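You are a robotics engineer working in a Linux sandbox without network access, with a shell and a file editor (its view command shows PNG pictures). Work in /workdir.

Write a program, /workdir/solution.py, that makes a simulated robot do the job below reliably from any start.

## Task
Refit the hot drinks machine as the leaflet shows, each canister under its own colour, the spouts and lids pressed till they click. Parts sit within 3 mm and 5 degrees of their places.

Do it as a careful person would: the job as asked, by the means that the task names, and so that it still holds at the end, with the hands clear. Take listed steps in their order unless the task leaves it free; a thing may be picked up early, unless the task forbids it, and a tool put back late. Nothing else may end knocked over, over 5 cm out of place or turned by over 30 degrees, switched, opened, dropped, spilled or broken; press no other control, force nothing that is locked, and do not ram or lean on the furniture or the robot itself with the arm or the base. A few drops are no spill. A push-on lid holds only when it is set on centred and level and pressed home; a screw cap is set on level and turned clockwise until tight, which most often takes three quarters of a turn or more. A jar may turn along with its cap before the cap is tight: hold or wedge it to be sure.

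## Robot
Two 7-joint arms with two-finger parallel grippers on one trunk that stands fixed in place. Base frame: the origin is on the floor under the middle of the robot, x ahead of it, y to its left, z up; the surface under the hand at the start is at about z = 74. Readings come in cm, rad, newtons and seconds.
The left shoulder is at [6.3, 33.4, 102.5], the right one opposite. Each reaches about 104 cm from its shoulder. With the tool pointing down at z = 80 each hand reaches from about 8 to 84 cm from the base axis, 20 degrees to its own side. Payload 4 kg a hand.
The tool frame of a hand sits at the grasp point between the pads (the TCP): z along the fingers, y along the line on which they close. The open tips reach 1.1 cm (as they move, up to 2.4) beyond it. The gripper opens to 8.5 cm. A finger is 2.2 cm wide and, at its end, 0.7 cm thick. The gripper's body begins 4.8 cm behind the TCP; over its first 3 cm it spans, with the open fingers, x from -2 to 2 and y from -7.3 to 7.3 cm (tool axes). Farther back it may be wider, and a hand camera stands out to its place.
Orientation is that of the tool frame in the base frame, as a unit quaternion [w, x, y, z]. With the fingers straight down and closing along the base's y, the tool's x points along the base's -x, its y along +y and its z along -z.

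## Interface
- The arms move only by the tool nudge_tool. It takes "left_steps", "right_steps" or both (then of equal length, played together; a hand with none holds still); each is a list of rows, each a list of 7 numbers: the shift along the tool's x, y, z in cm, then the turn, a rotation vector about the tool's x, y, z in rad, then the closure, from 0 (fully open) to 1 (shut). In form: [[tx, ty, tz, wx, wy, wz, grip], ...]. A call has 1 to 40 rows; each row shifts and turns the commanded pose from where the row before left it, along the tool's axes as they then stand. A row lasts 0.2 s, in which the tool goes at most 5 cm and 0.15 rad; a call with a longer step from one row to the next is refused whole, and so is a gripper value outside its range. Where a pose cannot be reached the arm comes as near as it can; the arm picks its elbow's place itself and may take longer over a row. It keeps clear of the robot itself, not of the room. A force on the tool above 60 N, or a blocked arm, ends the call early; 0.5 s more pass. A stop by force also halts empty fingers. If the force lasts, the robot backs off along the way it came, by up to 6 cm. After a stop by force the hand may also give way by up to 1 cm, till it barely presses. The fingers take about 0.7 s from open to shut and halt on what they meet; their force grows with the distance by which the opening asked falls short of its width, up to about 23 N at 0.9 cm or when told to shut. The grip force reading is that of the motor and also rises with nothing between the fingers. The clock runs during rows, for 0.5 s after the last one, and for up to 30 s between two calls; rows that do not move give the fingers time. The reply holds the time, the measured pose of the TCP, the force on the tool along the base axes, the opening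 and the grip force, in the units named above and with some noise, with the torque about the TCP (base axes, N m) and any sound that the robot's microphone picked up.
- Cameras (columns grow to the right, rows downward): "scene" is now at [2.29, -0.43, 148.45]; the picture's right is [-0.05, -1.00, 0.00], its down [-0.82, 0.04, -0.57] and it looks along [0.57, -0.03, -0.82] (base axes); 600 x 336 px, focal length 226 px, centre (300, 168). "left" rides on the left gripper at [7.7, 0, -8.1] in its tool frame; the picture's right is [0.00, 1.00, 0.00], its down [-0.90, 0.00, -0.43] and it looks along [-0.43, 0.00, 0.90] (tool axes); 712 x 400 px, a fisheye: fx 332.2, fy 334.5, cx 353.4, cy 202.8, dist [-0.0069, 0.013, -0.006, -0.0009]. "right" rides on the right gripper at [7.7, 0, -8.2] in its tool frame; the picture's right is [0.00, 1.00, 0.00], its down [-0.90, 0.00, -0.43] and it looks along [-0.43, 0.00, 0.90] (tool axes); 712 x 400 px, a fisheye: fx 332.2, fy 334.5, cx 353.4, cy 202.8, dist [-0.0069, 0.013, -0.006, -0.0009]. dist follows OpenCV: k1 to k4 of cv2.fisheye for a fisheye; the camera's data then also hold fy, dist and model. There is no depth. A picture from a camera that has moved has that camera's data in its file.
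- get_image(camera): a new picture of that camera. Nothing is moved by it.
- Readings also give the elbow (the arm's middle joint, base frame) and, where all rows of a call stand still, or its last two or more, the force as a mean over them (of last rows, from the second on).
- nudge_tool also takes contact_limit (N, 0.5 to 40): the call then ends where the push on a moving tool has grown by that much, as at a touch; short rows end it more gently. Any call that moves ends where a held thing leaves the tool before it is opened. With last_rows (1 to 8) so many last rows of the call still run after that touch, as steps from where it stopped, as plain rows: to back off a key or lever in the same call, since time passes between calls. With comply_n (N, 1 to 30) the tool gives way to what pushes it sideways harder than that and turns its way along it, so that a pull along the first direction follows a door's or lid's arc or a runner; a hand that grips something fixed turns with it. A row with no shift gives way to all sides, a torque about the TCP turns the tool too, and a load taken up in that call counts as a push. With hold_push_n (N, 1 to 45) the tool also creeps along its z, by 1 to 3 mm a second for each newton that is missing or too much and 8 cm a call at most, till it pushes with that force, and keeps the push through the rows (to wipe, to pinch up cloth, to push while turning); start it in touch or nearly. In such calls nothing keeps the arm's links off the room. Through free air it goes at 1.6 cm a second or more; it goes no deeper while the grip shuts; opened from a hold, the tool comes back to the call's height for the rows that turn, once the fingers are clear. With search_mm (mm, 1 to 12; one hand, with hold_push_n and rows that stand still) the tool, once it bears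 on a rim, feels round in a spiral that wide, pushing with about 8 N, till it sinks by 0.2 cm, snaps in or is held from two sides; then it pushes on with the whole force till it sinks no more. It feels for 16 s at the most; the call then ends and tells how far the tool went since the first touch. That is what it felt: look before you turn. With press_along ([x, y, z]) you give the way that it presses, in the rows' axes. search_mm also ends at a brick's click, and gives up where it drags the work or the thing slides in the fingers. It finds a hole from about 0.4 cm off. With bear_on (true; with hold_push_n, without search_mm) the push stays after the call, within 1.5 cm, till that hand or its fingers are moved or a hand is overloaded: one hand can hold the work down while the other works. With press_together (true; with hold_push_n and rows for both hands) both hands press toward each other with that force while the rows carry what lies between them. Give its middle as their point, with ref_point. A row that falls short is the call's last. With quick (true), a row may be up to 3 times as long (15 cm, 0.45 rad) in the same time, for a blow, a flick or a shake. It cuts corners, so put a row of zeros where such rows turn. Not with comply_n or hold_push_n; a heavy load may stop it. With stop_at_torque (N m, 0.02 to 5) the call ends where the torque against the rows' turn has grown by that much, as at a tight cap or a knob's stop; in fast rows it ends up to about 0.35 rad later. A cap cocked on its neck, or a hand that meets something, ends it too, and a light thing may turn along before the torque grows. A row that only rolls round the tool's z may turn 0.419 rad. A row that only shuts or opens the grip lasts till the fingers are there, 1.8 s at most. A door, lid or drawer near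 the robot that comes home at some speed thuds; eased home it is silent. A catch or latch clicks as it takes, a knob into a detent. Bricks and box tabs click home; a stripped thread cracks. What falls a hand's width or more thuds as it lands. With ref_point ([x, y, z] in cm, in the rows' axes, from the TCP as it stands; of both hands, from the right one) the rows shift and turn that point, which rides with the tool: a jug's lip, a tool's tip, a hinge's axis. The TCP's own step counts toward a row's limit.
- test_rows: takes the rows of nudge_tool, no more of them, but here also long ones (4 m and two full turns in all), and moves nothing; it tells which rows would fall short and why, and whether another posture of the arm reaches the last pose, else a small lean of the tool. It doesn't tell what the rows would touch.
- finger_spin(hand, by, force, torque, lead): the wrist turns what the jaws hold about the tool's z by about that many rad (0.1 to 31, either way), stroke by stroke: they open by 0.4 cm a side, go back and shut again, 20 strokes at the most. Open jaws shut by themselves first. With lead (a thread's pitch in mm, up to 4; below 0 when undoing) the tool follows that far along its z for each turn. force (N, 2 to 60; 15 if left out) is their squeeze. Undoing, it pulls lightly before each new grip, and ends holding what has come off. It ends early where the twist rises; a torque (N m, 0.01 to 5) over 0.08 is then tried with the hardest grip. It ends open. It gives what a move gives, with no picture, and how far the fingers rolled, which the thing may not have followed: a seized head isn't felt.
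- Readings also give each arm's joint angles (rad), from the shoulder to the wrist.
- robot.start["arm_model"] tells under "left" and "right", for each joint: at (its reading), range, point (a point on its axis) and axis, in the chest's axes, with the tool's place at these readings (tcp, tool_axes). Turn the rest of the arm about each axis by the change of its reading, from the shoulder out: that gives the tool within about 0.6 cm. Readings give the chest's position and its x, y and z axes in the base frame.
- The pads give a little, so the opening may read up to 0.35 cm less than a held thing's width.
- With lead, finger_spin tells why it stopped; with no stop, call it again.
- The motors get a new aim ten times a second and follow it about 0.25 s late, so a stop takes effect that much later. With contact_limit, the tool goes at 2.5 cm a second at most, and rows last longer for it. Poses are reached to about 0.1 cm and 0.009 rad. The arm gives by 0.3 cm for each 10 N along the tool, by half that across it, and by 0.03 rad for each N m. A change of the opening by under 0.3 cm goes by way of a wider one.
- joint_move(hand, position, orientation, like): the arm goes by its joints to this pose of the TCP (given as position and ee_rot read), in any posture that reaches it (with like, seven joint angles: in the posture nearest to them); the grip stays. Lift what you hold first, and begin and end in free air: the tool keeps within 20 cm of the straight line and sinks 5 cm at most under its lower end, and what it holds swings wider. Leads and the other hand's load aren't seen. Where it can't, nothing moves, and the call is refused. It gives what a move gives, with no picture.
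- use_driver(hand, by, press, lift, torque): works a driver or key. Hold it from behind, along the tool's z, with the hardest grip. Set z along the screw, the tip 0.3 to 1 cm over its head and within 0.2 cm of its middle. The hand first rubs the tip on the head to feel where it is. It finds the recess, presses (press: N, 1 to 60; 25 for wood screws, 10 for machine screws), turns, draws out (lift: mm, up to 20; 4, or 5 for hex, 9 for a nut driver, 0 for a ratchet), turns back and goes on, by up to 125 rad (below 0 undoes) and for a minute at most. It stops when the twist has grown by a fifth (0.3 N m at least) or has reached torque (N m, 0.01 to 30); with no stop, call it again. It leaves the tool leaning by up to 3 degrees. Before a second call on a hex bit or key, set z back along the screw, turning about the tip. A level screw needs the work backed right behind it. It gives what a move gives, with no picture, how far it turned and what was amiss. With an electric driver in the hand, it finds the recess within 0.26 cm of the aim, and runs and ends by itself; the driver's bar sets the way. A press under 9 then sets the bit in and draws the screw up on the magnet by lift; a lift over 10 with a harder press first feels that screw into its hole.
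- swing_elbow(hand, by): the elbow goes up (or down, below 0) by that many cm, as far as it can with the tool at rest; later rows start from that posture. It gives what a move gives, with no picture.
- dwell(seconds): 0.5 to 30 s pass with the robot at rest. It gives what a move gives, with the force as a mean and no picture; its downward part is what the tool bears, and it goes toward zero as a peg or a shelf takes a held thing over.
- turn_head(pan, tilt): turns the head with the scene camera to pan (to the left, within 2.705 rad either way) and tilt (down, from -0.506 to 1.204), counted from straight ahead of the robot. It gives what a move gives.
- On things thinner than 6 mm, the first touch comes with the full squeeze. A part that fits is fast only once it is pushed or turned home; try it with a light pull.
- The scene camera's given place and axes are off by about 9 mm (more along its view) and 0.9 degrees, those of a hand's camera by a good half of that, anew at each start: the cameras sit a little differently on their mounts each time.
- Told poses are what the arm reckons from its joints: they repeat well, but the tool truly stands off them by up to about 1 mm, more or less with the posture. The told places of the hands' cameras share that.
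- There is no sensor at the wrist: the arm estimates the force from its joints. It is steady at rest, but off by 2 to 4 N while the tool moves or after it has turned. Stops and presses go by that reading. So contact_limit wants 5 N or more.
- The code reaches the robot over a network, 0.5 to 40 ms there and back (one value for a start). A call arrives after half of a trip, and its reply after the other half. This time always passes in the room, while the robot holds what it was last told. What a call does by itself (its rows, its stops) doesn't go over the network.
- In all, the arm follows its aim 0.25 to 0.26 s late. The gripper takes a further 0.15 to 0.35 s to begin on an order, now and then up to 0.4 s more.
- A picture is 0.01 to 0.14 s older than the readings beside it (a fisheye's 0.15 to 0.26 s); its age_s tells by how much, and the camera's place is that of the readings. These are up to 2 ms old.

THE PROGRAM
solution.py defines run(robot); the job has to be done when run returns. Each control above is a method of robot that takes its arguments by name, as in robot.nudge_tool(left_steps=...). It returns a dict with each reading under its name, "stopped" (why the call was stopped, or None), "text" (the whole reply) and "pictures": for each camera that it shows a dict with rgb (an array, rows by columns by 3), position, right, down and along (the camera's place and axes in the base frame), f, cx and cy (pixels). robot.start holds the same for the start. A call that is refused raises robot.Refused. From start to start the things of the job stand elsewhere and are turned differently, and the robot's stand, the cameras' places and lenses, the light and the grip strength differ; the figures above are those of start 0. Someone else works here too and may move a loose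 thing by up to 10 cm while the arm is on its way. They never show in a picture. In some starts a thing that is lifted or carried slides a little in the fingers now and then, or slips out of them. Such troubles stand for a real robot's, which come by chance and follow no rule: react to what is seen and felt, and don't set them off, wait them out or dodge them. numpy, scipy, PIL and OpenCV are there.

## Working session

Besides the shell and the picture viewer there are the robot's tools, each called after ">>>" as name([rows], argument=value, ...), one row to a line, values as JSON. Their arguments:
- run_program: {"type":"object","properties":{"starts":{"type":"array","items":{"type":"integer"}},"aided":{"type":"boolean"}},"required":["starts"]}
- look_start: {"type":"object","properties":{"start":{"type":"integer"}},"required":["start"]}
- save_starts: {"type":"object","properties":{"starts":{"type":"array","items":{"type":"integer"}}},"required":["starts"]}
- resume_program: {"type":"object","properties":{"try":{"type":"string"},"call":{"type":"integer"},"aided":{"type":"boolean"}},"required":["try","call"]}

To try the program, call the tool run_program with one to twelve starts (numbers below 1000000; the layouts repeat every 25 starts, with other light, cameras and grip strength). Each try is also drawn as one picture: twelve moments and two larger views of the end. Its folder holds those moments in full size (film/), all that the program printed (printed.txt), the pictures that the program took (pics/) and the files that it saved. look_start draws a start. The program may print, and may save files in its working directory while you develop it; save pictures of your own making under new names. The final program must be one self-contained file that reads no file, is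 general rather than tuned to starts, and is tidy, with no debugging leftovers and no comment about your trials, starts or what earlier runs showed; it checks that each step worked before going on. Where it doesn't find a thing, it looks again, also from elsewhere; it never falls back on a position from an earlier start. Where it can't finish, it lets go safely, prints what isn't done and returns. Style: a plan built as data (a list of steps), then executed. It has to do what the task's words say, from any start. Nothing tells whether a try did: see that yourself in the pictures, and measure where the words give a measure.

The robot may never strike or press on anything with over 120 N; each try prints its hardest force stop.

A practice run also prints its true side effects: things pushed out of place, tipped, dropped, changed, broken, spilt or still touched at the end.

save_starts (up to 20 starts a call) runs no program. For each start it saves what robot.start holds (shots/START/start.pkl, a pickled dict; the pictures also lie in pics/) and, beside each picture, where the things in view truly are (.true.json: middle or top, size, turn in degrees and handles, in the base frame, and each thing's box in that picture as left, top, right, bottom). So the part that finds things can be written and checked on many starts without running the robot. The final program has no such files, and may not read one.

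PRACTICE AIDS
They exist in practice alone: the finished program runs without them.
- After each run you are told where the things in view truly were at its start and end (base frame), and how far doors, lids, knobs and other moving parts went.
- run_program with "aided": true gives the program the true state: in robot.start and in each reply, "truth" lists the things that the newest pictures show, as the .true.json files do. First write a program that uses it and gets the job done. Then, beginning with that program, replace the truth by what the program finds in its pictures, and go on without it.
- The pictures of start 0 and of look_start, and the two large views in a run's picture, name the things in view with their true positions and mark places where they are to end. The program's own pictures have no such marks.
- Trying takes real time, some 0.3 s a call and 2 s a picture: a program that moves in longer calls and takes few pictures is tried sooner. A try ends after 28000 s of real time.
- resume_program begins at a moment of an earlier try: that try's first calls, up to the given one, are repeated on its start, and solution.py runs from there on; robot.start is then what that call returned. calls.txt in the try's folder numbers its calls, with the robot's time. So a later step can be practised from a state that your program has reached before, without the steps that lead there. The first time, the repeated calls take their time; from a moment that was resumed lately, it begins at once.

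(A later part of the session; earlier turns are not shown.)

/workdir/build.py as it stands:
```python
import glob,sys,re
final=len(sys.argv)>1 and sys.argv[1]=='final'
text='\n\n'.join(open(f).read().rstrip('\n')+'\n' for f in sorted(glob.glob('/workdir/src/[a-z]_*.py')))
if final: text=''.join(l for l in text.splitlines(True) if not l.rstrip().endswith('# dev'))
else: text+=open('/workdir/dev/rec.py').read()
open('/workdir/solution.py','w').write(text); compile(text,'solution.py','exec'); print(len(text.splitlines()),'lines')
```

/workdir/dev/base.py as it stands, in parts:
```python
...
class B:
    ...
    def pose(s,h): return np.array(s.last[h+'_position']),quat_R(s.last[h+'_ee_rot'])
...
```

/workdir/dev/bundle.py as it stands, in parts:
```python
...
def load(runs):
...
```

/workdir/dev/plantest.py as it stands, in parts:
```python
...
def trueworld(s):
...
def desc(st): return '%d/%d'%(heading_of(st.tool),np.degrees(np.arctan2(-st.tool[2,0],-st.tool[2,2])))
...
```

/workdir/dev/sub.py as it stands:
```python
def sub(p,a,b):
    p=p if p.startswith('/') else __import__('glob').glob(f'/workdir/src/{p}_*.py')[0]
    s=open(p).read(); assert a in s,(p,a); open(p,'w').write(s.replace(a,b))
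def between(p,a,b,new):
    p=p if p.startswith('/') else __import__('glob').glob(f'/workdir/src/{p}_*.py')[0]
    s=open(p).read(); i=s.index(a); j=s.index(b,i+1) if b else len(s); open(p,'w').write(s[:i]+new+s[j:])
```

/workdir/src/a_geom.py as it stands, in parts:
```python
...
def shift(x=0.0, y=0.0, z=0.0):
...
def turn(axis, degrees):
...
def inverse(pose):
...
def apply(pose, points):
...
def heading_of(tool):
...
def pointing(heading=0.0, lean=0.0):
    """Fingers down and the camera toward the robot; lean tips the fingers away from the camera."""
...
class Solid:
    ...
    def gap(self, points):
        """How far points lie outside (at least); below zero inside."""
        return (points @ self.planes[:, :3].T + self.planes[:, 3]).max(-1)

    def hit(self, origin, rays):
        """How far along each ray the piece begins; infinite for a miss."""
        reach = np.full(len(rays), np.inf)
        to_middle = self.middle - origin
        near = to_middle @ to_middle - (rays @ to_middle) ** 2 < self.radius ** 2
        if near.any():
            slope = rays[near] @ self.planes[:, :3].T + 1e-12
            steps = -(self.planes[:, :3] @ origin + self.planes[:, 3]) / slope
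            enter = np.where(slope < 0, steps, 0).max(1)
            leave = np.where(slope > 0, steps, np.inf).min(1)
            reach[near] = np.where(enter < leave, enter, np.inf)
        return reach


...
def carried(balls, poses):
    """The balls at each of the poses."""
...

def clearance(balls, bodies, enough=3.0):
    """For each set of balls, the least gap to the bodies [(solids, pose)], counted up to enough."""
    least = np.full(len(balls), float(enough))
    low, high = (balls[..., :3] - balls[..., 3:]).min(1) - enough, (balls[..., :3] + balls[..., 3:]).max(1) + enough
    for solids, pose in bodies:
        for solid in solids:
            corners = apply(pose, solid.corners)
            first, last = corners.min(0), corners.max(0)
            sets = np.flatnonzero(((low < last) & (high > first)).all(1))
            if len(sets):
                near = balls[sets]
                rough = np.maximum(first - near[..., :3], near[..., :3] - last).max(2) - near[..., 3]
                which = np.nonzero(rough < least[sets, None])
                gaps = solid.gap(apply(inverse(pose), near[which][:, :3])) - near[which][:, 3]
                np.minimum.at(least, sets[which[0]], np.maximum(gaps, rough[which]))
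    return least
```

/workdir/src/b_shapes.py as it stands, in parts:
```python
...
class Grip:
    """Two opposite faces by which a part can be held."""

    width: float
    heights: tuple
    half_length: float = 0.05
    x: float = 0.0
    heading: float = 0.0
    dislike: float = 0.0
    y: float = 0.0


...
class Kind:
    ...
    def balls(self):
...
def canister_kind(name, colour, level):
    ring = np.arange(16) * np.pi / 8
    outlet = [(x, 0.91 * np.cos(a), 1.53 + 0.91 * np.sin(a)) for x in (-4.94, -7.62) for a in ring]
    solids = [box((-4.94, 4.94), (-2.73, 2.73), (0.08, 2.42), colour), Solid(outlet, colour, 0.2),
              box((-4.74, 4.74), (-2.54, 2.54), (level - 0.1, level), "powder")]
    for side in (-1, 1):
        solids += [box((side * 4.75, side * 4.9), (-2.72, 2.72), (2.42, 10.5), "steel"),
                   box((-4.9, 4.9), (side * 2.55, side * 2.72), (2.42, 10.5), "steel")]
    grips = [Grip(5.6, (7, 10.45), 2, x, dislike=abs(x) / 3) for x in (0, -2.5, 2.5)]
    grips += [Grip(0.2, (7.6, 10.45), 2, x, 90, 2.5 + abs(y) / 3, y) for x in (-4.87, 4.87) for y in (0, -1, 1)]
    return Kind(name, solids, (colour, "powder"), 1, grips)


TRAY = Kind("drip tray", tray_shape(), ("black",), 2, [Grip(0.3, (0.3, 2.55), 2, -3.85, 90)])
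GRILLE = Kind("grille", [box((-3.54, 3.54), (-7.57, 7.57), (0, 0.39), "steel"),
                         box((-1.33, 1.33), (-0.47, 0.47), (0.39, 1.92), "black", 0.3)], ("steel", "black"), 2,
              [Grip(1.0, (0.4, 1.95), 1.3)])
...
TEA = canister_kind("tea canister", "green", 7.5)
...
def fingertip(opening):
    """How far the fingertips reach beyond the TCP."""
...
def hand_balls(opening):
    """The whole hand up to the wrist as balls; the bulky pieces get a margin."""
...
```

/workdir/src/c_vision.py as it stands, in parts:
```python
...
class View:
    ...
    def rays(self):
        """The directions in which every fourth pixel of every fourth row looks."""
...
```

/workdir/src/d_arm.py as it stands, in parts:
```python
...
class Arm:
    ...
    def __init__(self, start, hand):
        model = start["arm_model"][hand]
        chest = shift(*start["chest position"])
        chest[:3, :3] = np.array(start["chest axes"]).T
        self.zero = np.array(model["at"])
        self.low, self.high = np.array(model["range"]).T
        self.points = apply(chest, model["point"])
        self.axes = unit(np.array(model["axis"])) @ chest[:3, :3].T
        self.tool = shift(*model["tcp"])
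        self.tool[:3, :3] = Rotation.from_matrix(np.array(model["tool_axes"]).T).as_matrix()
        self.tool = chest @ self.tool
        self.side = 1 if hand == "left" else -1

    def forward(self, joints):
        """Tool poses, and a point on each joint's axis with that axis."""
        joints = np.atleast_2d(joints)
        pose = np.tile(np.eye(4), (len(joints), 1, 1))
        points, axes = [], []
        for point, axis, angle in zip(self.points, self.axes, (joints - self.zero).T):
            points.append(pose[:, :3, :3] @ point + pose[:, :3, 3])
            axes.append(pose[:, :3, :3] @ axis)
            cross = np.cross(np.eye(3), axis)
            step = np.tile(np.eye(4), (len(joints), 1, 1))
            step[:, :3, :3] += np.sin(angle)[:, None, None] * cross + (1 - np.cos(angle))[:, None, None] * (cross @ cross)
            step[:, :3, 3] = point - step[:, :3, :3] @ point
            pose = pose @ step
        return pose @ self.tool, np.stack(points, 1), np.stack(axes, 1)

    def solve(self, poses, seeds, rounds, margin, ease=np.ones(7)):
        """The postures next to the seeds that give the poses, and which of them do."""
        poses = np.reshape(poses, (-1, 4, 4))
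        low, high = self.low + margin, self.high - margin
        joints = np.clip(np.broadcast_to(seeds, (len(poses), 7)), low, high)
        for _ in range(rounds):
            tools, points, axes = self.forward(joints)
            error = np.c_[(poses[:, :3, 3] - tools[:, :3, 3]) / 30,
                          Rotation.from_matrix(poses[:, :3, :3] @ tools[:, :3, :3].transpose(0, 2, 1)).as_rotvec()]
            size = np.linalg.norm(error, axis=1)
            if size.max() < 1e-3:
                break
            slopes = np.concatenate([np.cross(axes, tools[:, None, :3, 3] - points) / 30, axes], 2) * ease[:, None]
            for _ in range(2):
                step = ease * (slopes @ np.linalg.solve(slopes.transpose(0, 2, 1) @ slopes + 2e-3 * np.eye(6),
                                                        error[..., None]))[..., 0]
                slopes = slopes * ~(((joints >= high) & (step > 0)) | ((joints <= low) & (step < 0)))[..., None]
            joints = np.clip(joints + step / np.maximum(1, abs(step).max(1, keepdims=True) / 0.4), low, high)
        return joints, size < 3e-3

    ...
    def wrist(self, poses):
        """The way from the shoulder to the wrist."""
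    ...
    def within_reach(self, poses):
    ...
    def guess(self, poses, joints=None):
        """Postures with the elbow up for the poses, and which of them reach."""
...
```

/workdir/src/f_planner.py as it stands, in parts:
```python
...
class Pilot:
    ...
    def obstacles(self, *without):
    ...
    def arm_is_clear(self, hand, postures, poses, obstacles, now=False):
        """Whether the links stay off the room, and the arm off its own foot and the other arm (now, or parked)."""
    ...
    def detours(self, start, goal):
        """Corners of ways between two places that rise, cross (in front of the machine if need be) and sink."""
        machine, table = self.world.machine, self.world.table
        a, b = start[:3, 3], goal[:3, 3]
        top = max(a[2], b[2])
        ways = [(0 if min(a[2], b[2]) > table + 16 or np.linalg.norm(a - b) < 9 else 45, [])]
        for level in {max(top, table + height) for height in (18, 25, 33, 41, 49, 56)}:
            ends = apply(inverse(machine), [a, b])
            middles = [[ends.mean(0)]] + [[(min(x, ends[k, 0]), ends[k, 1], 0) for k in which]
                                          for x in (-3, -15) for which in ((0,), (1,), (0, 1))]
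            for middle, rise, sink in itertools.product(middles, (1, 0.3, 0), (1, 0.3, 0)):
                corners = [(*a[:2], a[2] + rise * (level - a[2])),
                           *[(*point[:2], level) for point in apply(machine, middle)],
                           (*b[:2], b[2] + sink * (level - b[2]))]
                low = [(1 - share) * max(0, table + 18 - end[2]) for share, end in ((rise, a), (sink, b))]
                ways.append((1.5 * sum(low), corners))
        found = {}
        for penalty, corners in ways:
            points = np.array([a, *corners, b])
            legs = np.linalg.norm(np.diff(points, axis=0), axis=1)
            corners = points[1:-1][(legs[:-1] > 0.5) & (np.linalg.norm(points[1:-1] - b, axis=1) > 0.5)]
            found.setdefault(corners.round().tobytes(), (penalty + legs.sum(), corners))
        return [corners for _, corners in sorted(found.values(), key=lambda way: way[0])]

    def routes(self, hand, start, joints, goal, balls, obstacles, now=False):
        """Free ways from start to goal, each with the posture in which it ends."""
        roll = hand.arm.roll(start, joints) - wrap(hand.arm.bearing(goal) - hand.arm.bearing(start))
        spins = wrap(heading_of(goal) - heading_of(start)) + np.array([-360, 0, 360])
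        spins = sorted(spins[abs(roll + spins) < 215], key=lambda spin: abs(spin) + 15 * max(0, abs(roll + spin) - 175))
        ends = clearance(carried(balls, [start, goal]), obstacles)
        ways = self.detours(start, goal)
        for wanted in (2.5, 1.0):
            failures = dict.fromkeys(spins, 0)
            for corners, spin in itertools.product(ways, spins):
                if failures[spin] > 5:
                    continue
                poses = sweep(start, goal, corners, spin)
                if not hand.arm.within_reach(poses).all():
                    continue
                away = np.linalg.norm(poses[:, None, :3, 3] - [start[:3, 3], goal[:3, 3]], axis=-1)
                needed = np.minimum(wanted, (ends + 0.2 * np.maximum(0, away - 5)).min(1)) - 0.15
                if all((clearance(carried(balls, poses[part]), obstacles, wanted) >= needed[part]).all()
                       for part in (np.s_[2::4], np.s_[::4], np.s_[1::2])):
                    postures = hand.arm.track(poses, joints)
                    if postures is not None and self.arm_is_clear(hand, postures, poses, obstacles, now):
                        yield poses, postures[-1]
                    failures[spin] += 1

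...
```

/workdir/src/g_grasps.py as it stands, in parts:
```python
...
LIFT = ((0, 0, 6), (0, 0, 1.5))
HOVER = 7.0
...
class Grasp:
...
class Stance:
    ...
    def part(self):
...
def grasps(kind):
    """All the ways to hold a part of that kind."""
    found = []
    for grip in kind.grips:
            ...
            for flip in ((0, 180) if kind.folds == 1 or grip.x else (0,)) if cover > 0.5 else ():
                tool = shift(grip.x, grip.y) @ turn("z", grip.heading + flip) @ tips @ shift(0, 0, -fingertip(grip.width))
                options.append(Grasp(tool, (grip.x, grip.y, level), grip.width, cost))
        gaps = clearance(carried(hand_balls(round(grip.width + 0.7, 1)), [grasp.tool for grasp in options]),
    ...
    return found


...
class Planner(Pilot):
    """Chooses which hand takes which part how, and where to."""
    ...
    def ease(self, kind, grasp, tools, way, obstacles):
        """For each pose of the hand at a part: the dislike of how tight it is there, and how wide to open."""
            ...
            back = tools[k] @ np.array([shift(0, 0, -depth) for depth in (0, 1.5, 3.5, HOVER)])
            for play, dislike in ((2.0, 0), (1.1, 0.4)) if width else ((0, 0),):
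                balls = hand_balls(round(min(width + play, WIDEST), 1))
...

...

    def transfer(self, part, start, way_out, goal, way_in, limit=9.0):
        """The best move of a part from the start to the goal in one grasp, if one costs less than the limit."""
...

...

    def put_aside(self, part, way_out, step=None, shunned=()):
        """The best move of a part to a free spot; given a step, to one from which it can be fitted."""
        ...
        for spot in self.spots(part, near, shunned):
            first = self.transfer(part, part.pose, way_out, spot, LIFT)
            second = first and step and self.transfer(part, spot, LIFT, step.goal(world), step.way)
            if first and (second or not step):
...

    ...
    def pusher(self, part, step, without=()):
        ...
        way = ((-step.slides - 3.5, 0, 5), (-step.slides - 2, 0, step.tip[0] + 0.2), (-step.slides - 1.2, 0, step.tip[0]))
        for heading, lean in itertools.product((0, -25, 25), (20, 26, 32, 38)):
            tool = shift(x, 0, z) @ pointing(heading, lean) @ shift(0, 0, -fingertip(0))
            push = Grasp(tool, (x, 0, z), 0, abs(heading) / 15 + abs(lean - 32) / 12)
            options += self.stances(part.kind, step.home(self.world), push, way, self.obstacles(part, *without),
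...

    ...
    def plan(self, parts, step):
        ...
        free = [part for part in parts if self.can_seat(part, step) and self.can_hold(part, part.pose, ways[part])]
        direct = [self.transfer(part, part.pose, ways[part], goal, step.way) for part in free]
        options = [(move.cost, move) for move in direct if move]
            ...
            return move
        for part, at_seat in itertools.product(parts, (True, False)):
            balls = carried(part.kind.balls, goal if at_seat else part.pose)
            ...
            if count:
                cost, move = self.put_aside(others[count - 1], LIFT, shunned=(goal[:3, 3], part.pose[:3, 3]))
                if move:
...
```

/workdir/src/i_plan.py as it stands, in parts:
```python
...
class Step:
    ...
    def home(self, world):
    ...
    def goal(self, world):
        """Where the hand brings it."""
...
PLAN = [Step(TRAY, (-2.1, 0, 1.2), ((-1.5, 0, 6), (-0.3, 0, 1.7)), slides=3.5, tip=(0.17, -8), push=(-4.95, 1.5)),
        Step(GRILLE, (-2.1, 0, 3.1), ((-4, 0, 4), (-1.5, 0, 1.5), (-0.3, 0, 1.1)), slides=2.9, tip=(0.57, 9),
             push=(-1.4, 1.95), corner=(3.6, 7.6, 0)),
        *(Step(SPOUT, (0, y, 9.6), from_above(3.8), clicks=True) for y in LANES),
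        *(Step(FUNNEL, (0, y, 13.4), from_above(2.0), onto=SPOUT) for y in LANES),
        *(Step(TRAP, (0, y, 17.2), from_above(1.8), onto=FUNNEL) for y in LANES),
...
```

```bash
cd /workdir; dev/py /tmp/t1.py | grep "^0.2" | grep -v "\[-[1-9]" | head -50; cat > /tmp/t2.py <<'E'
from plantest import *
W=trueworld(7); P=Planner(W)
tray=next(p for p in W.parts if p.kind is TRAY); step=PLAN[0]
g=next(p for p in W.parts if p.kind is GRILLE)
for wo in ((),(g,)):
  (x, z) = step.push
  way = ((-step.slides - 3.5, 0, 5), (-step.slides - 2, 0, step.tip[0] + 0.2), (-step.slides - 1.2, 0, step.tip[0]))
  for heading, lean in itertools.product((0, -25, 25,45), (20, 26, 32, 38)):
    tool = shift(x, 0, z) @ pointing(heading, lean) @ shift(0, 0, -fingertip(0)); push = Grasp(tool, (x, 0, z), 0); T=step.home(W)@tool
    c,o=P.ease(TRAY,push,T[None],np.array(way),P.obstacles(tray,*wo))
    h=W.hands[1]; poses=np.array([shift(*way[0])@T,T,T@shift(0,0,-7)]); j,r=h.arm.guess(poses)
    print(heading,lean,c,r,np.round(np.linalg.norm(h.arm.wrist(poses),axis=1),1),np.round(j[:,3],2),P.arm_is_clear(h,j,poses,P.obstacles(tray,*wo)))
E
dev/py /tmp/t2.py
```

```text
0.2 (4.87, 0, 9.95) 96/-57 ['left'] [inf] 69.5 [0.8]
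0.2 (4.87, 0, 9.95) 96/-44 ['left'] [inf] 70.2 [-0.3]
0.2 (4.87, 0, 9.95) 96/-44 ['left'] [inf] 70.2 [-0.1]
0.2 (4.87, 0, 9.95) 96/-44 ['left'] [inf] 70.2 [0.1]
0.2 (4.87, 0, 9.95) 96/-44 ['left'] [inf] 70.2 [0.2]
0.2 (4.87, 0, 9.95) 96/-37 ['left'] [inf] 70.8 [-0.7]
0.2 (4.87, 0, 9.95) 96/-37 ['left'] [inf] 70.8 [-0.7]
0.2 (4.87, 0, 9.95) 96/-37 ['left'] [inf] 70.8 [-0.6]
0.2 (4.87, 0, 9.95) 96/-37 ['left'] [inf] 70.8 [-0.4]
0.2 (4.87, 0, 9.95) 96/-37 ['left'] [inf] 70.8 [-0.3]
0.2 (4.87, 0, 9.95) 96/-31 ['left'] [inf] 71.5 [-0.8]
0.2 (4.87, 0, 9.95) -84/31 ['left'] [inf] 71.5 [-0.8]
0.2 (4.87, 0, 9.95) -84/31 ['left'] [inf] 71.5 [-0.7]
0.2 (4.87, 0, 9.95) -84/31 ['left'] [inf] 71.5 [-0.7]
0.2 (4.87, 0, 9.95) -84/31 ['left'] [inf] 71.5 [-0.7]
0.2 (4.87, 0, 9.95) -84/31 ['left'] [inf] 71.5 [-0.7]
0.2 (4.87, 0, 9.95) -84/38 ['left'] [inf] 70.8 [-0.7]
0.2 (4.87, 0, 9.95) -84/38 ['left'] [inf] 70.8 [-0.7]
0.2 (4.87, 0, 9.95) -84/38 ['left'] [inf] 70.8 [-0.6]
0.2 (4.87, 0, 9.95) -84/38 ['left'] [inf] 70.8 [-0.4]
0.2 (4.87, 0, 9.95) -84/38 ['left'] [inf] 70.8 [-0.3]
0.2 (4.87, 0, 9.95) -84/43 ['left'] [inf] 70.2 [-0.3]
0.2 (4.87, 0, 9.95) -84/43 ['left'] [inf] 70.2 [-0.1]
0.2 (4.87, 0, 9.95) -84/43 ['left'] [inf] 70.2 [0.1]
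0.2 (4.87, 0, 9.95) -84/43 ['left'] [inf] 70.2 [0.2]
0.2 (4.87, -1, 9.95) -84/24 ['left'] [inf] 72.5 [-0.7]
0.2 (4.87, -1, 9.95) -84/24 ['left'] [inf] 72.5 [-0.7]
0.2 (4.87, 1, 9.95) 96/-49 ['left'] [inf] 69.9 [-0.4]
0.2 (4.87, 1, 9.95) 96/-49 ['left'] [inf] 69.8 [-0.2]
0.2 (4.87, 1, 9.95) 96/-44 ['left'] [inf] 70.3 [-0.7]
0.2 (4.87, 1, 9.95) 96/-44 ['left'] [inf] 70.3 [-0.7]
0.2 (4.87, 1, 9.95) 96/-44 ['left'] [inf] 70.3 [-0.7]
0.2 (4.87, 1, 9.95) 96/-44 ['left'] [inf] 70.3 [-0.7]
0.2 (4.87, 1, 9.95) 96/-37 ['left'] [inf] 71.0 [-0.9]
0.2 (4.87, 1, 9.95) 96/-37 ['left'] [inf] 71.0 [-0.8]
0.2 (4.87, 1, 9.95) 96/-37 ['left'] [inf] 70.9 [-0.7]
0.2 (4.87, 1, 9.95) 96/-37 ['left'] [inf] 70.9 [-0.7]
0.2 (4.87, 1, 9.95) -84/38 ['left'] [inf] 71.0 [-0.9]
0.2 (4.87, 1, 9.95) -84/38 ['left'] [inf] 70.9 [-0.7]
0.2 (4.87, 1, 9.95) -84/38 ['left'] [inf] 70.9 [-0.7]
0.2 (4.87, 1, 9.95) -84/43 ['left'] [inf] 70.3 [-0.7]
0.2 (4.87, 1, 9.95) -84/43 ['left'] [inf] 70.3 [-0.7]
0.2 (4.87, 1, 9.95) -84/43 ['left'] [inf] 70.3 [-0.7]
0.2 (4.87, 1, 9.95) -84/43 ['left'] [inf] 70.3 [-0.7]
0.2 (4.87, 1, 9.95) -84/50 ['left'] [inf] 69.9 [-0.4]
0.2 (4.87, 1, 9.95) -84/50 ['left'] [inf] 69.8 [-0.2]
0 20 [0.] [ True  True  True] [69.9 70.6 70.9] [0.67 0.6  0.57] False
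0 26 [0.] [ True  True  True] [69.3 69.8 69.9] [0.72 0.67 0.66] False
0 32 [0.] [ True  True  True] [68.8 69.2 69.2] [0.75 0.72 0.72] False
0 38 [0.] [ True  True  True] [68.6 68.8 68.7] [0.77 0.76 0.76] False
-25 20 [0.] [False False False] [74.7 75.5 76.8] [0.1 0.1 0.1] False
-25 26 [0.] [False False False] [75.5 76.1 77.5] [0.1 0.1 0.1] False
-25 32 [0.] [False False False] [76.4 76.8 78.4] [0.1 0.1 0.1] False
-25 38 [0.] [False False False] [77.3 77.6 79.3] [0.1 0.1 0.1] False
25 20 [0.] [ True  True  True] [65.3 66.2 65.6] [0.98 0.92 0.96] False
25 26 [0.] [ True  True  True] [63.3 64.1 63. ] [1.09 1.05 1.11] False
25 32 [0.] [ True  True  True] [61.5 62.1 60.5] [1.19 1.16 1.24] False
25 38 [0.] [ True  True  True] [60.  60.4 58.4] [1.27 1.24 1.34] False
45 20 [inf] [ True  True  True] [62.6 63.8 62.6] [1.13 1.06 1.13] True
45 26 [1.021] [ True  True  True] [59.7 60.8 58.9] [1.27 1.22 1.31] True
45 32 [0.347] [ True  True  True] [57.  58.1 55.4] [1.4  1.35 1.46] True
45 38 [0.19] [ True  True  True] [54.5 55.5 52.2] [1.51 1.46 1.6 ] False
0 20 [0.] [ True  True  True] [69.9 70.6 70.9] [0.67 0.6  0.57] False
0 26 [0.] [ True  True  True] [69.3 69.8 69.9] [0.72 0.67 0.66] False
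0 32 [0.] [ True  True  True] [68.8 69.2 69.2] [0.75 0.72 0.72] False
0 38 [0.] [ True  True  True] [68.6 68.8 68.7] [0.77 0.76 0.76] False
-25 20 [0.] [False False False] [74.7 75.5 76.8] [0.1 0.1 0.1] False
-25 26 [0.] [False False False] [75.5 76.1 77.5] [0.1 0.1 0.1] False
-25 32 [0.] [False False False] [76.4 76.8 78.4] [0.1 0.1 0.1] False
-25 38 [0.] [False False False] [77.3 77.6 79.3] [0.1 0.1 0.1] False
25 20 [0.] [ True  True  True] [65.3 66.2 65.6] [0.98 0.92 0.96] False
25 26 [0.] [ True  True  True] [63.3 64.1 63. ] [1.09 1.05 1.11] False
25 32 [0.] [ True  True  True] [61.5 62.1 60.5] [1.19 1.16 1.24] False
25 38 [0.] [ True  True  True] [60.  60.4 58.4] [1.27 1.24 1.34] False
45 20 [inf] [ True  True  True] [62.6 63.8 62.6] [1.13 1.06 1.13] True
45 26 [1.021] [ True  True  True] [59.7 60.8 58.9] [1.27 1.22 1.31] True
45 32 [0.347] [ True  True  True] [57.  58.1 55.4] [1.4  1.35 1.46] True
45 38 [0.19] [ True  True  True] [54.5 55.5 52.2] [1.51 1.46 1.6 ] False
```

```bash
cd /workdir; cat > /tmp/e.py <<'E'
from sub import *
sub('g','''        for heading, lean in itertools.product((0, -25, 25), (20, 26, 32, 38)):
            tool = shift(x, 0, z) @ pointing(heading, lean) @ shift(0, 0, -fingertip(0))
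            push = Grasp(tool, (x, 0, z), 0, abs(heading) / 15 + abs(lean - 32) / 12)''','''        for roll, lean in itertools.product((0, -16, 16, -28, 28), (20, 26, 32, 38)):
            tool = shift(x, 0, z) @ turn("x", roll) @ pointing(0, lean) @ shift(0, 0, -fingertip(0))
            push = Grasp(tool, (x, 0, z), 0, abs(roll) / 10 + abs(lean - 32) / 12)''')
E
dev/py /tmp/e.py; cat > /tmp/t1.py <<'E'
from plantest import *
W=trueworld(5); P=Planner(W)
g=next(p for p in W.parts if p.kind is TEA); st=PLAN[8]; ob=P.obstacles(g)
for gr in grasps(TEA):
    tool=g.pose@gr.tool
    if gr.width>1 or not W.hands[0].arm.within_reach(tool): continue
    c=clearance(carried(hand_balls(0.2),tool),ob)[0]
    if c<-0.2: continue
    back = tool @ np.array([shift(0, 0, -depth) for depth in (0, 1.5, 3.5, HOVER)]); b=hand_balls(1.3)
    print(gr.point,'%d/%d'%(heading_of(tool),np.degrees(np.arctan2(-tool[2,0],-tool[2,2]))),round(gr.cost,1),round(c,1),[np.round(clearance(carried(b,back),[o]),1) for o in ob[:2]],np.round(clearance(carried(b,back),ob[2:]),1),np.round(clearance(carried(hand_balls(0.2),[shift(0,0,z)@tool for z in (1.5,3,6)]),ob),1))
E
(dev/py plantest.py -v 7 | cut -c1-400) & dev/py /tmp/t1.py; wait
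```

```text
(4.87, 0, 9.95) 96/-57 2.8 0.8 [array([3. , 3. , 3. , 2.4]), array([0. , 0.5, 0.9, 3. ])] [3. 3. 3. 3.] [0.8 0.8 0.8]
(4.87, 0, 9.95) 96/-44 2.8 -0.1 [array([3., 3., 3., 3.]), array([-0.2,  0.3,  0.4,  2.2])] [3. 3. 3. 3.] [-0.1 -0.1 -0.1]
(4.87, 0, 9.95) 96/-44 2.9 0.1 [array([3., 3., 3., 3.]), array([-0.1,  0.5,  0.4,  2.4])] [3. 3. 3. 3.] [0.1 0.1 0.1]
(4.87, 0, 9.95) 96/-44 3.1 0.2 [array([3., 3., 3., 3.]), array([-0.1,  0.5,  0.5,  2.6])] [3. 3. 3. 3.] [0.2 0.2 0.2]
(4.87, 0, 9.95) -84/43 2.8 -0.1 [array([3., 3., 3., 3.]), array([-0.2,  0.3,  0.8,  2.2])] [2.9 3.  3.  3. ] [-0.1 -0.1 -0.1]
(4.87, 0, 9.95) -84/43 2.9 0.1 [array([3., 3., 3., 3.]), array([-0.1,  0.5,  1. ,  2.4])] [2.7 3.  3.  3. ] [0.1 0.1 0.1]
(4.87, 0, 9.95) -84/43 3.1 0.2 [array([3., 3., 3., 3.]), array([-0.1,  0.5,  0.9,  2.6])] [2.6 3.  2.8 3. ] [0.2 0.2 0.2]
7: FAIL(drip tray) ASIDE grill l -9/-8>0/-8 w1.0 g0.3 c2.8 7s; grill r 0/24>0/15 w1.0 g0.4 c3.5 3s; spout l 78/0>180/0 w3.2 g0.2 c1.2 3s; spout l 74/24>29/24 w3.2 g0.8 c3.0 1s; funne l -3/0>-15/0 w5.65 g0.0 c0.3 4s; funne l 0/-8>-165/-8 w5.65 g0.0 c1.1 2s; steam l 3/0>-15/0 w5.7 g0.9 c1.0 5s; steam l 1/0>29/0 w5.7 g0.9 c1.0 3s; tea c l -158/-15>180/-15 w5.6 g0.2 c1.6 6s; coffe l -135/0>0/0 w5.6 g1
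```

```bash
cd /workdir; cat > /tmp/e.py <<'E'
from sub import *
sub('g','for play, dislike in ((2.0, 0), (1.1, 0.4)) if','for play, dislike in ((2.0, 0), (1.1, 0.4), (0.7, 1.2)) if')
sub('f','''            middles = [[ends.mean(0)]] + [[(min(x, ends[k, 0]), ends[k, 1], 0) for k in which]
                                          for x in (-3, -15) for which in ((0,), (1,), (0, 1))]
''','''            middles = [[ends.mean(0)], [(ends[:, 0].max(), max(ends[:, 1], key=abs), 0)]]
            middles += [[(min(x, ends[k, 0]), ends[k, 1], 0) for k in which]
                        for x in (-3, -15) for which in ((0,), (1,), (0, 1))]
''')
E
dev/py /tmp/e.py; cat > /tmp/t2.py <<'E'
from plantest import *
W=trueworld(7); P=Planner(W)
tray=next(p for p in W.parts if p.kind is TRAY); step=PLAN[0]
g=next(p for p in W.parts if p.kind is GRILLE)
for wo in ((),):
  (x, z) = step.push
  way = ((-step.slides - 3.5, 0, 5), (-step.slides - 2, 0, step.tip[0] + 0.2), (-step.slides - 1.2, 0, step.tip[0]))
  for roll, lean in itertools.product((0, 16,28,36,-28,-36), (14,20, 26, 32)):
    tool = shift(x, 0, z) @ turn('x',roll)@pointing(0, lean) @ shift(0, 0, -fingertip(0)); push = Grasp(tool, (x, 0, z), 0); T=step.home(W)@tool
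    c,o=P.ease(TRAY,push,T[None],np.array(way),P.obstacles(tray,*wo))
    h=W.hands[int(roll>=0)]; poses=np.array([shift(*way[0])@T,T,T@shift(0,0,-7)]); j,r=h.arm.guess(poses)
    print(roll,lean,c,r,np.round(np.linalg.norm(h.arm.wrist(poses),axis=1),1),np.round(j[:,3],2),[P.arm_is_clear(h,j[k:k+1],poses[k:k+1],P.obstacles(tray,*wo)) for k in range(3)])
E
(dev/py plantest.py -v 5 | cut -c300-700) & dev/py /tmp/t2.py; wait
```

```text
0 14 [0.] [ True  True  True] [70.6 71.6 72.1] [0.6  0.49 0.44] [False, np.True_, np.True_]
0 20 [0.] [ True  True  True] [69.9 70.6 70.9] [0.67 0.6  0.57] [False, np.True_, False]
0 26 [0.] [ True  True  True] [69.3 69.8 69.9] [0.72 0.67 0.66] [False, False, False]
0 32 [0.] [ True  True  True] [68.8 69.2 69.2] [0.75 0.72 0.72] [False, False, False]
16 14 [0.486] [ True  True  True] [61.7 63.  61.6] [1.18 1.11 1.18] [False, np.True_, np.True_]
16 20 [0.] [ True  True  True] [61.2 62.2 60.6] [1.2  1.15 1.23] [False, np.True_, np.True_]
16 26 [0.] [ True  True  True] [61.  61.7 60. ] [1.22 1.18 1.26] [False, np.True_, np.True_]
16 32 [0.] [ True  True  True] [61.  61.5 59.7] [1.22 1.19 1.28] [False, False, False]
28 14 [0.486] [ True  True  True] [55.3 56.9 54. ] [1.47 1.4  1.52] [np.True_, np.True_, np.True_]
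28 20 [0.] [ True  True  True] [54.9 56.2 53.1] [1.49 1.43 1.56] [False, np.True_, np.True_]
28 26 [0.] [ True  True  True] [54.9 55.9 52.7] [1.49 1.45 1.58] [False, np.True_, np.True_]
28 32 [0.] [ True  True  True] [55.3 56.  52.9] [1.47 1.44 1.57] [False, np.True_, np.True_]
36 14 [0.486] [ True  True  True] [51.3 53.3 49.3] [1.63 1.55 1.7 ] [np.True_, np.True_, np.True_]
36 20 [0.024] [ True  True  True] [51.1 52.6 48.5] [1.65 1.58 1.74] [False, np.True_, np.True_]
36 26 [0.048] [ True  True  True] [51.2 52.5 48.3] [1.64 1.59 1.76] [False, np.True_, np.True_]
36 32 [0.128] [ True  True  True] [51.8 52.8 48.7] [1.62 1.59 1.74] [False, np.True_, np.True_]
-28 14 [0.486] [False  True  True] [22.9 26.7 28.8] [2.46 2.44 2.38] [np.True_, np.True_, np.True_]
-28 20 [0.] [False False False] [20.4 23.7 25.5] [2.46 2.46 2.46] [np.True_, np.True_, np.True_]
-28 26 [0.] [False False False] [18.  21.  22.4] [2.46 2.46 2.46] [False, np.True_, np.True_]
-28 32 [inf] [False False False] [15.9 18.4 19.5] [2.46 2.46 2.46] [False, np.True_, np.True_]
-36 14 [0.486] [False  True  True] [25.2 29.1 31.5] [2.46 2.37 2.29] [np.True_, np.True_, np.True_]
-36 20 [0.] [False  True  True] [22.9 26.3 28.5] [2.46 2.45 2.38] [np.True_, np.True_, np.True_]
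-36 26 [0.] [False False False] [20.7 23.7 25.6] [2.46 2.46 2.46] [np.True_, np.True_, np.True_]
-36 32 [0.] [False False False] [18.7 21.4 22.9] [2.46 2.46 2.46] [False, np.True_, np.True_]
FAIL(tea canister) coffe l -6/16>0/16 w5.6 g0.1 c2.2 7s; chute l 100/0>0/0 w3.4 g0.2 c0.9 3s; chute r 0/7>0/7 w3.4 g0.1 c1.3 1s; lid l 74/-15>180/-15 w1.4 g0.5 c1.7 2s; lid r -77/-15>180/-15 w1.4 g0.5 c2.1 1s; [56s]
```

```bash
cd /workdir; cat > /tmp/e.py <<'E'
from sub import *
sub('g','way = ((-step.slides - 3.5, 0, 5), (-step.slides - 2, 0, step.tip[0] + 0.2), (-step.slides - 1.2, 0, step.tip[0]))','way = ((-step.slides - 1.6, 0, 4), (-step.slides - 1.3, 0, step.tip[0]))')
sub('g','(0, -16, 16, -28, 28), (20, 26, 32, 38)','(0, -16, 16, -28, 28), (14, 20, 26, 32, 38)')
sub('g','def put_aside(self, part, way_out, step=None, shunned=()):','def put_aside(self, part, way_out, limit, step=None, shunned=()):')
sub('g','self.transfer(part, part.pose, way_out, spot, LIFT)','self.transfer(part, part.pose, way_out, spot, LIFT, limit)')
sub('g','self.transfer(part, spot, LIFT, step.goal(world), step.way)','self.transfer(part, spot, LIFT, step.goal(world), step.way, limit)')
sub('g','def transfer(self, part, start, way_out, goal, way_in, limit=9.0):','def transfer(self, part, start, way_out, goal, way_in, limit):')
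between('g','        direct = [self.transfer','        for part, at_seat','''        for limit in (9, 20):
            direct = [self.transfer(part, part.pose, ways[part], goal, step.way, limit) for part in free]
            options = [(move.cost, move) for move in direct if move]
            if all(cost > 5.5 for cost, _ in options):
                options += [self.put_aside(part, ways[part], limit, step) for part in free]
            _, move = min(options, key=lambda option: option[0], default=(np.inf, None))
            if move:
                return move
''')
sub('g','cost, move = self.put_aside(others[count - 1], LIFT, shunned','_, move = self.put_aside(others[count - 1], LIFT, 12, shunned')
E
dev/py /tmp/e.py; (dev/py plantest.py -v 5 | cut -c300-700) & (dev/py plantest.py -v 7 | cut -c1-300); wait
```

```text
7: drip  r 85/-8>-90/-8 w0.3 g0.7 c3.3 14s; ASIDE grill l -9/-8>0/-8 w1.0 g0.3 c1.6 9s; grill r 0/24>0/15 w1.0 g0.4 c3.5 3s; spout l 78/0>180/0 w3.2 g0.2 c1.2 4s; spout l 74/24>29/24 w3.2 g0.8 c3.0 2s; funne l -3/0>-15/0 w5.65 g0.0 c0.3 4s; funne l 0/-8>-165/-8 w5.65 g0.0 c1.1 3s; steam l 3/0>-15/0 
ASIDE tea c l -84/43>-30/43 w0.2 g3.1 c10.2 107s; tea c l -120/7>0/7 w5.6 g0.0 c1.4 1s; coffe l -6/16>0/16 w5.6 g0.1 c2.2 7s; chute l 100/0>0/0 w3.4 g0.2 c0.9 3s; chute r 0/7>0/7 w3.4 g0.1 c1.3 1s; lid l 74/-15>180/-15 w1.4 g0.5 c1.7 2s; lid r -77/-15>180/-15 w1.4 g0.5 c2.1 1s; [153s]
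```

```bash
cd /workdir; cat > /tmp/e.py <<'E'
from sub import *
sub('b','''    dislike: float = 0.0
    y: float = 0.0
''','''    dislike: float = 0.0
''')
sub('b','''    grips += [Grip(0.2, (7.6, 10.45), 2, x, 90, 2.5 + abs(y) / 3, y) for x in (-4.87, 4.87) for y in (0, -1, 1)]''','''    grips += [Grip(0.2, (7.6, 10.45), 2, x, 90, 2.5) for x in (-4.87, 4.87)]''')
sub('g','''tool = shift(grip.x, grip.y) @ turn''','''tool = shift(grip.x) @ turn''')
sub('g','''Grasp(tool, (grip.x, grip.y, level)''','''Grasp(tool, (grip.x, 0, level)''')
E
dev/py /tmp/e.py; cat > /tmp/t1.py <<'E'
from plantest import *
import cProfile,pstats
s=int(sys.argv[1]); W=trueworld(s); P=Planner(W)
for step in PLAN[:8]:
    p=next(p for p in W.loose if p.kind is step.kind); p.pose=step.home(W); p.step=step
g=next(p for p in W.parts if p.kind is TEA); print(len(grasps(TEA)),len(hand_balls(5.6)))
pr=cProfile.Profile(); m=pr.runcall(P.plan,[g],PLAN[8]); print(desc(m.pick),desc(m.place),m.cost,m.final)
pstats.Stats(pr).sort_stats('cumtime').print_stats(16)
E
dev/py /tmp/t1.py 5 | cut -c1-150 > /tmp/o1 & dev/py /tmp/t1.py 18 | cut -c1-150; wait; cat /tmp/o1
```

```text
1116 893
131/-24 59/-24 2.4202062275608425 False
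         69378850 function calls (69378787 primitive calls) in 138.836 seconds

   Ordered by: cumulative time
   List reduced from 253 to 16 due to restriction <16>

   ncalls  tottime  percall  cumtime  percall filename:lineno(function)
        1    0.000    0.000  138.873  138.873 /workdir/src/g_grasps.py:235(plan)
       13    0.056    0.004  138.273   10.636 /workdir/src/g_grasps.py:141(transfer)
        1    0.000    0.000  110.924  110.924 /workdir/src/g_grasps.py:184(put_aside)
     2612    0.349    0.000   90.419    0.035 /workdir/src/g_grasps.py:110(stances)
     6772    0.040    0.000   89.959    0.013 /workdir/src/g_grasps.py:134(stances_of)
     2418    8.125    0.003   66.027    0.027 /workdir/src/d_arm.py:34(solve)
     2152    0.088    0.000   65.299    0.030 /workdir/src/d_arm.py:83(guess)
    11069   17.943    0.002   57.196    0.005 /workdir/src/a_geom.py:167(clearance)
       17    0.001    0.000   47.674    2.804 {built-in method builtins.next}
       26    0.176    0.007   47.674    1.834 /workdir/src/f_planner.py:51(routes)
    43941   13.478    0.000   43.948    0.001 /workdir/src/d_arm.py:19(forward)
   366832    0.193    0.000   39.383    0.000 {built-in method builtins.all}
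     5311    0.040    0.000   39.091    0.007 /workdir/src/f_planner.py:68(<genexpr>)
  2741283   24.973    0.000   24.973    0.000 {method 'reduce' of 'numpy.ufunc' objects}
   964223    0.693    0.000   19.509    0.000 {method 'max' of 'numpy.ndarray' objects}


1116 893
-84/43 -30/43 10.174485684921441 False
         31443178 function calls (31442166 primitive calls) in 116.880 seconds

   Ordered by: cumulative time
   List reduced from 253 to 16 due to restriction <16>

   ncalls  tottime  percall  cumtime  percall filename:lineno(function)
        1    0.000    0.000  117.108  117.108 /workdir/src/g_grasps.py:235(plan)
       71    0.205    0.003  113.688    1.601 /workdir/src/g_grasps.py:141(transfer)
        2    0.002    0.001  110.332   55.166 /workdir/src/g_grasps.py:184(put_aside)
       29    0.002    0.000   99.292    3.424 {built-in method builtins.next}
       31    0.414    0.013   99.291    3.203 /workdir/src/f_planner.py:51(routes)
     9820   30.139    0.003   90.466    0.009 /workdir/src/a_geom.py:167(clearance)
    52182    0.049    0.000   85.924    0.002 {built-in method builtins.all}
    14170    0.103    0.000   85.877    0.006 /workdir/src/f_planner.py:68(<genexpr>)
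  2727177   40.096    0.000   40.096    0.000 {method 'reduce' of 'numpy.ufunc' objects}
  1061678    0.814    0.000   34.367    0.000 {method 'max' of 'numpy.ndarray' objects}
     2131    0.131    0.000   13.874    0.007 /workdir/src/g_grasps.py:110(stances)
    16570    2.771    0.000   10.859    0.001 /workdir/src/d_arm.py:177(sweep)
    70987    0.068    0.000   10.722    0.000 /workdir/src/g_grasps.py:134(stances_of)
     2131    0.102    0.000    7.259    0.003 /workdir/src/g_grasps.py:88(ease)
   890089    6.209    0.000    6.559    0.000 /workdir/src/a_geom.py:47(apply)
```

```bash
cd /workdir; cat > /tmp/e.py <<'E'
from sub import *
sub('a','return (points @ self.planes[:, :3].T + self.planes[:, 3]).max(-1)','return (self.planes[:, :3] @ points.T + self.planes[:, 3:]).max(0)')
sub('a','''            slope = rays[near] @ self.planes[:, :3].T + 1e-12
            steps = -(self.planes[:, :3] @ origin + self.planes[:, 3]) / slope
            enter = np.where(slope < 0, steps, 0).max(1)
            leave = np.where(slope > 0, steps, np.inf).min(1)
''','''            slope = self.planes[:, :3] @ rays[near].T + 1e-12
            steps = -(self.planes[:, :3] @ origin + self.planes[:, 3])[:, None] / slope
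            enter = np.where(slope < 0, steps, 0).max(0)
            leave = np.where(slope > 0, steps, np.inf).min(0)
''')
between('a','def clearance(',None,'''def clearance(balls, bodies, enough=3.0):
    """For each set of balls, the least gap to the bodies [(solids, pose)], counted up to enough."""
    least = np.full(len(balls), float(enough))
    points, radii = np.ascontiguousarray(np.moveaxis(balls[..., :3], 2, 0)), balls[..., 3]
    low, high = (points - radii).min(2).T - enough, (points + radii).max(2).T + enough
    for solids, pose in bodies:
        for solid, first, last in zip(solids, *bounds(tuple(solids), pose.tobytes())):
            sets = np.flatnonzero(((low < last) & (high > first)).all(1))
            if len(sets):
                near = points[:, sets]
                rough = np.maximum(first[:, None, None] - near, near - last[:, None, None]).max(0) - radii[sets]
                rows, columns = np.nonzero(rough < least[sets, None])
                gaps = solid.gap(apply(inverse(pose), near[:, rows, columns].T)) - radii[sets[rows], columns]
                np.minimum.at(least, sets[rows], np.maximum(gaps, rough[rows, columns]))
    return least
''')
sub('a','def clearance(','''@functools.lru_cache(maxsize=200)
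def bounds(solids, pose):
    """The lowest and highest corners of boxes around the solids; the pose is given as bytes."""
    corners = [apply(np.frombuffer(pose).reshape(4, 4), solid.corners) for solid in solids]
    return [each.min(0) for each in corners], [each.max(0) for each in corners]


def clearance(''')
between('d','    def forward(','    def solve(','''    def forward(self, joints):
        """Tool poses, and a point on each joint's axis with that axis."""
        angles = (np.atleast_2d(joints) - self.zero).T[..., None, None]
        steps = np.eye(4) + np.sin(angles) * self.screws + (1 - np.cos(angles)) * (self.screws @ self.screws)
        poses = np.stack(list(itertools.accumulate(steps, np.matmul)), 1)
        points, axes = np.moveaxis(poses[..., :3, :3] @ np.dstack([self.points, self.axes]), 3, 0)
        return poses[:, -1] @ self.tool, points + poses[..., :3, 3], axes

''')
sub('d','''        self.tool = shift(*model["tcp"])
''','''        self.screws = np.zeros((7, 1, 4, 4))
        self.screws[:, 0, :3, :3] = np.cross(np.eye(3), self.axes[:, None])
        self.screws[:, 0, :3, 3] = np.cross(self.points, self.axes)
        self.tool = shift(*model["tcp"])
''')
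sub('f','''                if all((clearance(carried(balls, poses[part]), obstacles, wanted) >= needed[part]).all()
                       for part in (np.s_[2::4], np.s_[::4], np.s_[1::2])):''','''                if all((clearance(carried(balls[::every], poses), obstacles, wanted) >= needed).all() for every in (12, 1)):''')
E
cat > /tmp/t3.py <<'E'
from plantest import *
W=trueworld(5); A=W.hands[0].arm; q=np.random.RandomState(0).randn(5,7); r=A.forward(q)+(clearance(carried(hand_balls(3.0),[shift(50,y,85)@pointing(10,20) for y in range(-40,40,5)]),Planner(W).obstacles()),)
import os
if os.path.exists('/tmp/fw.pkl'): print([abs(a-b).max() for a,b in zip(r,pickle.load(open('/tmp/fw.pkl','rb')))])
else: pickle.dump(r,open('/tmp/fw.pkl','wb'))
E
rm -f /tmp/fw.pkl; dev/py /tmp/t3.py; dev/py /tmp/e.py; dev/py /tmp/t3.py; dev/py /tmp/t1.py 5 | cut -c1-150 > /tmp/o1 & dev/py /tmp/t1.py 18 | cut -c1-150; wait; cat /tmp/o1
```

```text
[np.float64(7.105427357601002e-14), np.float64(6.394884621840902e-14), np.float64(2.220446049250313e-16), np.float64(0.0)]
1116 893
131/-24 59/-24 2.420206227560828 False
         31797672 function calls (31797609 primitive calls) in 77.965 seconds

   Ordered by: cumulative time
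   List reduced from 254 to 16 due to restriction <16>

   ncalls  tottime  percall  cumtime  percall filename:lineno(function)
        1    0.000    0.000   78.012   78.012 /workdir/src/g_grasps.py:235(plan)
       13    0.059    0.005   77.721    5.979 /workdir/src/g_grasps.py:141(transfer)
        1    0.001    0.001   66.374   66.374 /workdir/src/g_grasps.py:184(put_aside)
     2612    0.395    0.000   52.809    0.020 /workdir/src/g_grasps.py:110(stances)
     6772    0.036    0.000   52.638    0.008 /workdir/src/g_grasps.py:134(stances_of)
     2418    9.428    0.004   36.438    0.015 /workdir/src/d_arm.py:30(solve)
     2152    0.109    0.000   36.354    0.017 /workdir/src/d_arm.py:79(guess)
    10974   11.458    0.001   25.360    0.002 /workdir/src/a_geom.py:174(clearance)
       17    0.001    0.000   24.290    1.429 {built-in method builtins.next}
       26    0.197    0.008   24.290    0.934 /workdir/src/f_planner.py:51(routes)
    15304    0.020    0.000   13.976    0.001 {built-in method builtins.all}
     5216    0.043    0.000   13.958    0.003 /workdir/src/f_planner.py:68(<genexpr>)
     2612    0.333    0.000   12.463    0.005 /workdir/src/g_grasps.py:88(ease)
    10555    2.221    0.000    8.272    0.001 /workdir/src/d_arm.py:173(sweep)
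    43941    4.043    0.000    7.541    0.000 /workdir/src/d_arm.py:22(forward)


1116 893
-84/43 -30/43 10.174485684921445 False
         23896764 function calls (23895752 primitive calls) in 67.345 seconds

   Ordered by: cumulative time
   List reduced from 254 to 16 due to restriction <16>

   ncalls  tottime  percall  cumtime  percall filename:lineno(function)
        1    0.000    0.000   67.620   67.620 /workdir/src/g_grasps.py:235(plan)
       71    0.259    0.004   65.409    0.921 /workdir/src/g_grasps.py:141(transfer)
        2    0.002    0.001   63.490   31.745 /workdir/src/g_grasps.py:184(put_aside)
       29    0.002    0.000   55.232    1.905 {built-in method builtins.next}
       31    0.485    0.016   55.230    1.782 /workdir/src/f_planner.py:51(routes)
     9801   18.777    0.002   40.376    0.004 /workdir/src/a_geom.py:174(clearance)
    23926    0.041    0.000   38.233    0.002 {built-in method builtins.all}
    14151    0.125    0.000   38.203    0.003 /workdir/src/f_planner.py:68(<genexpr>)
    16570    3.669    0.000   14.027    0.001 /workdir/src/d_arm.py:173(sweep)
     2131    0.130    0.000    7.609    0.004 /workdir/src/g_grasps.py:110(stances)
    70987    0.079    0.000    5.640    0.000 /workdir/src/g_grasps.py:134(stances_of)
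  1341613    5.382    0.000    5.382    0.000 {method 'reduce' of 'numpy.ufunc' objects}
    16571    1.265    0.000    4.875    0.000 /workdir/src/a_geom.py:36(untwist)
     2131    0.093    0.000    4.290    0.002 /workdir/src/g_grasps.py:88(ease)
    91782    0.139    0.000    4.236    0.000 {built-in method builtins.sum}
```

```bash
cd /workdir; python3 build.py
```

```text
1803 lines
```

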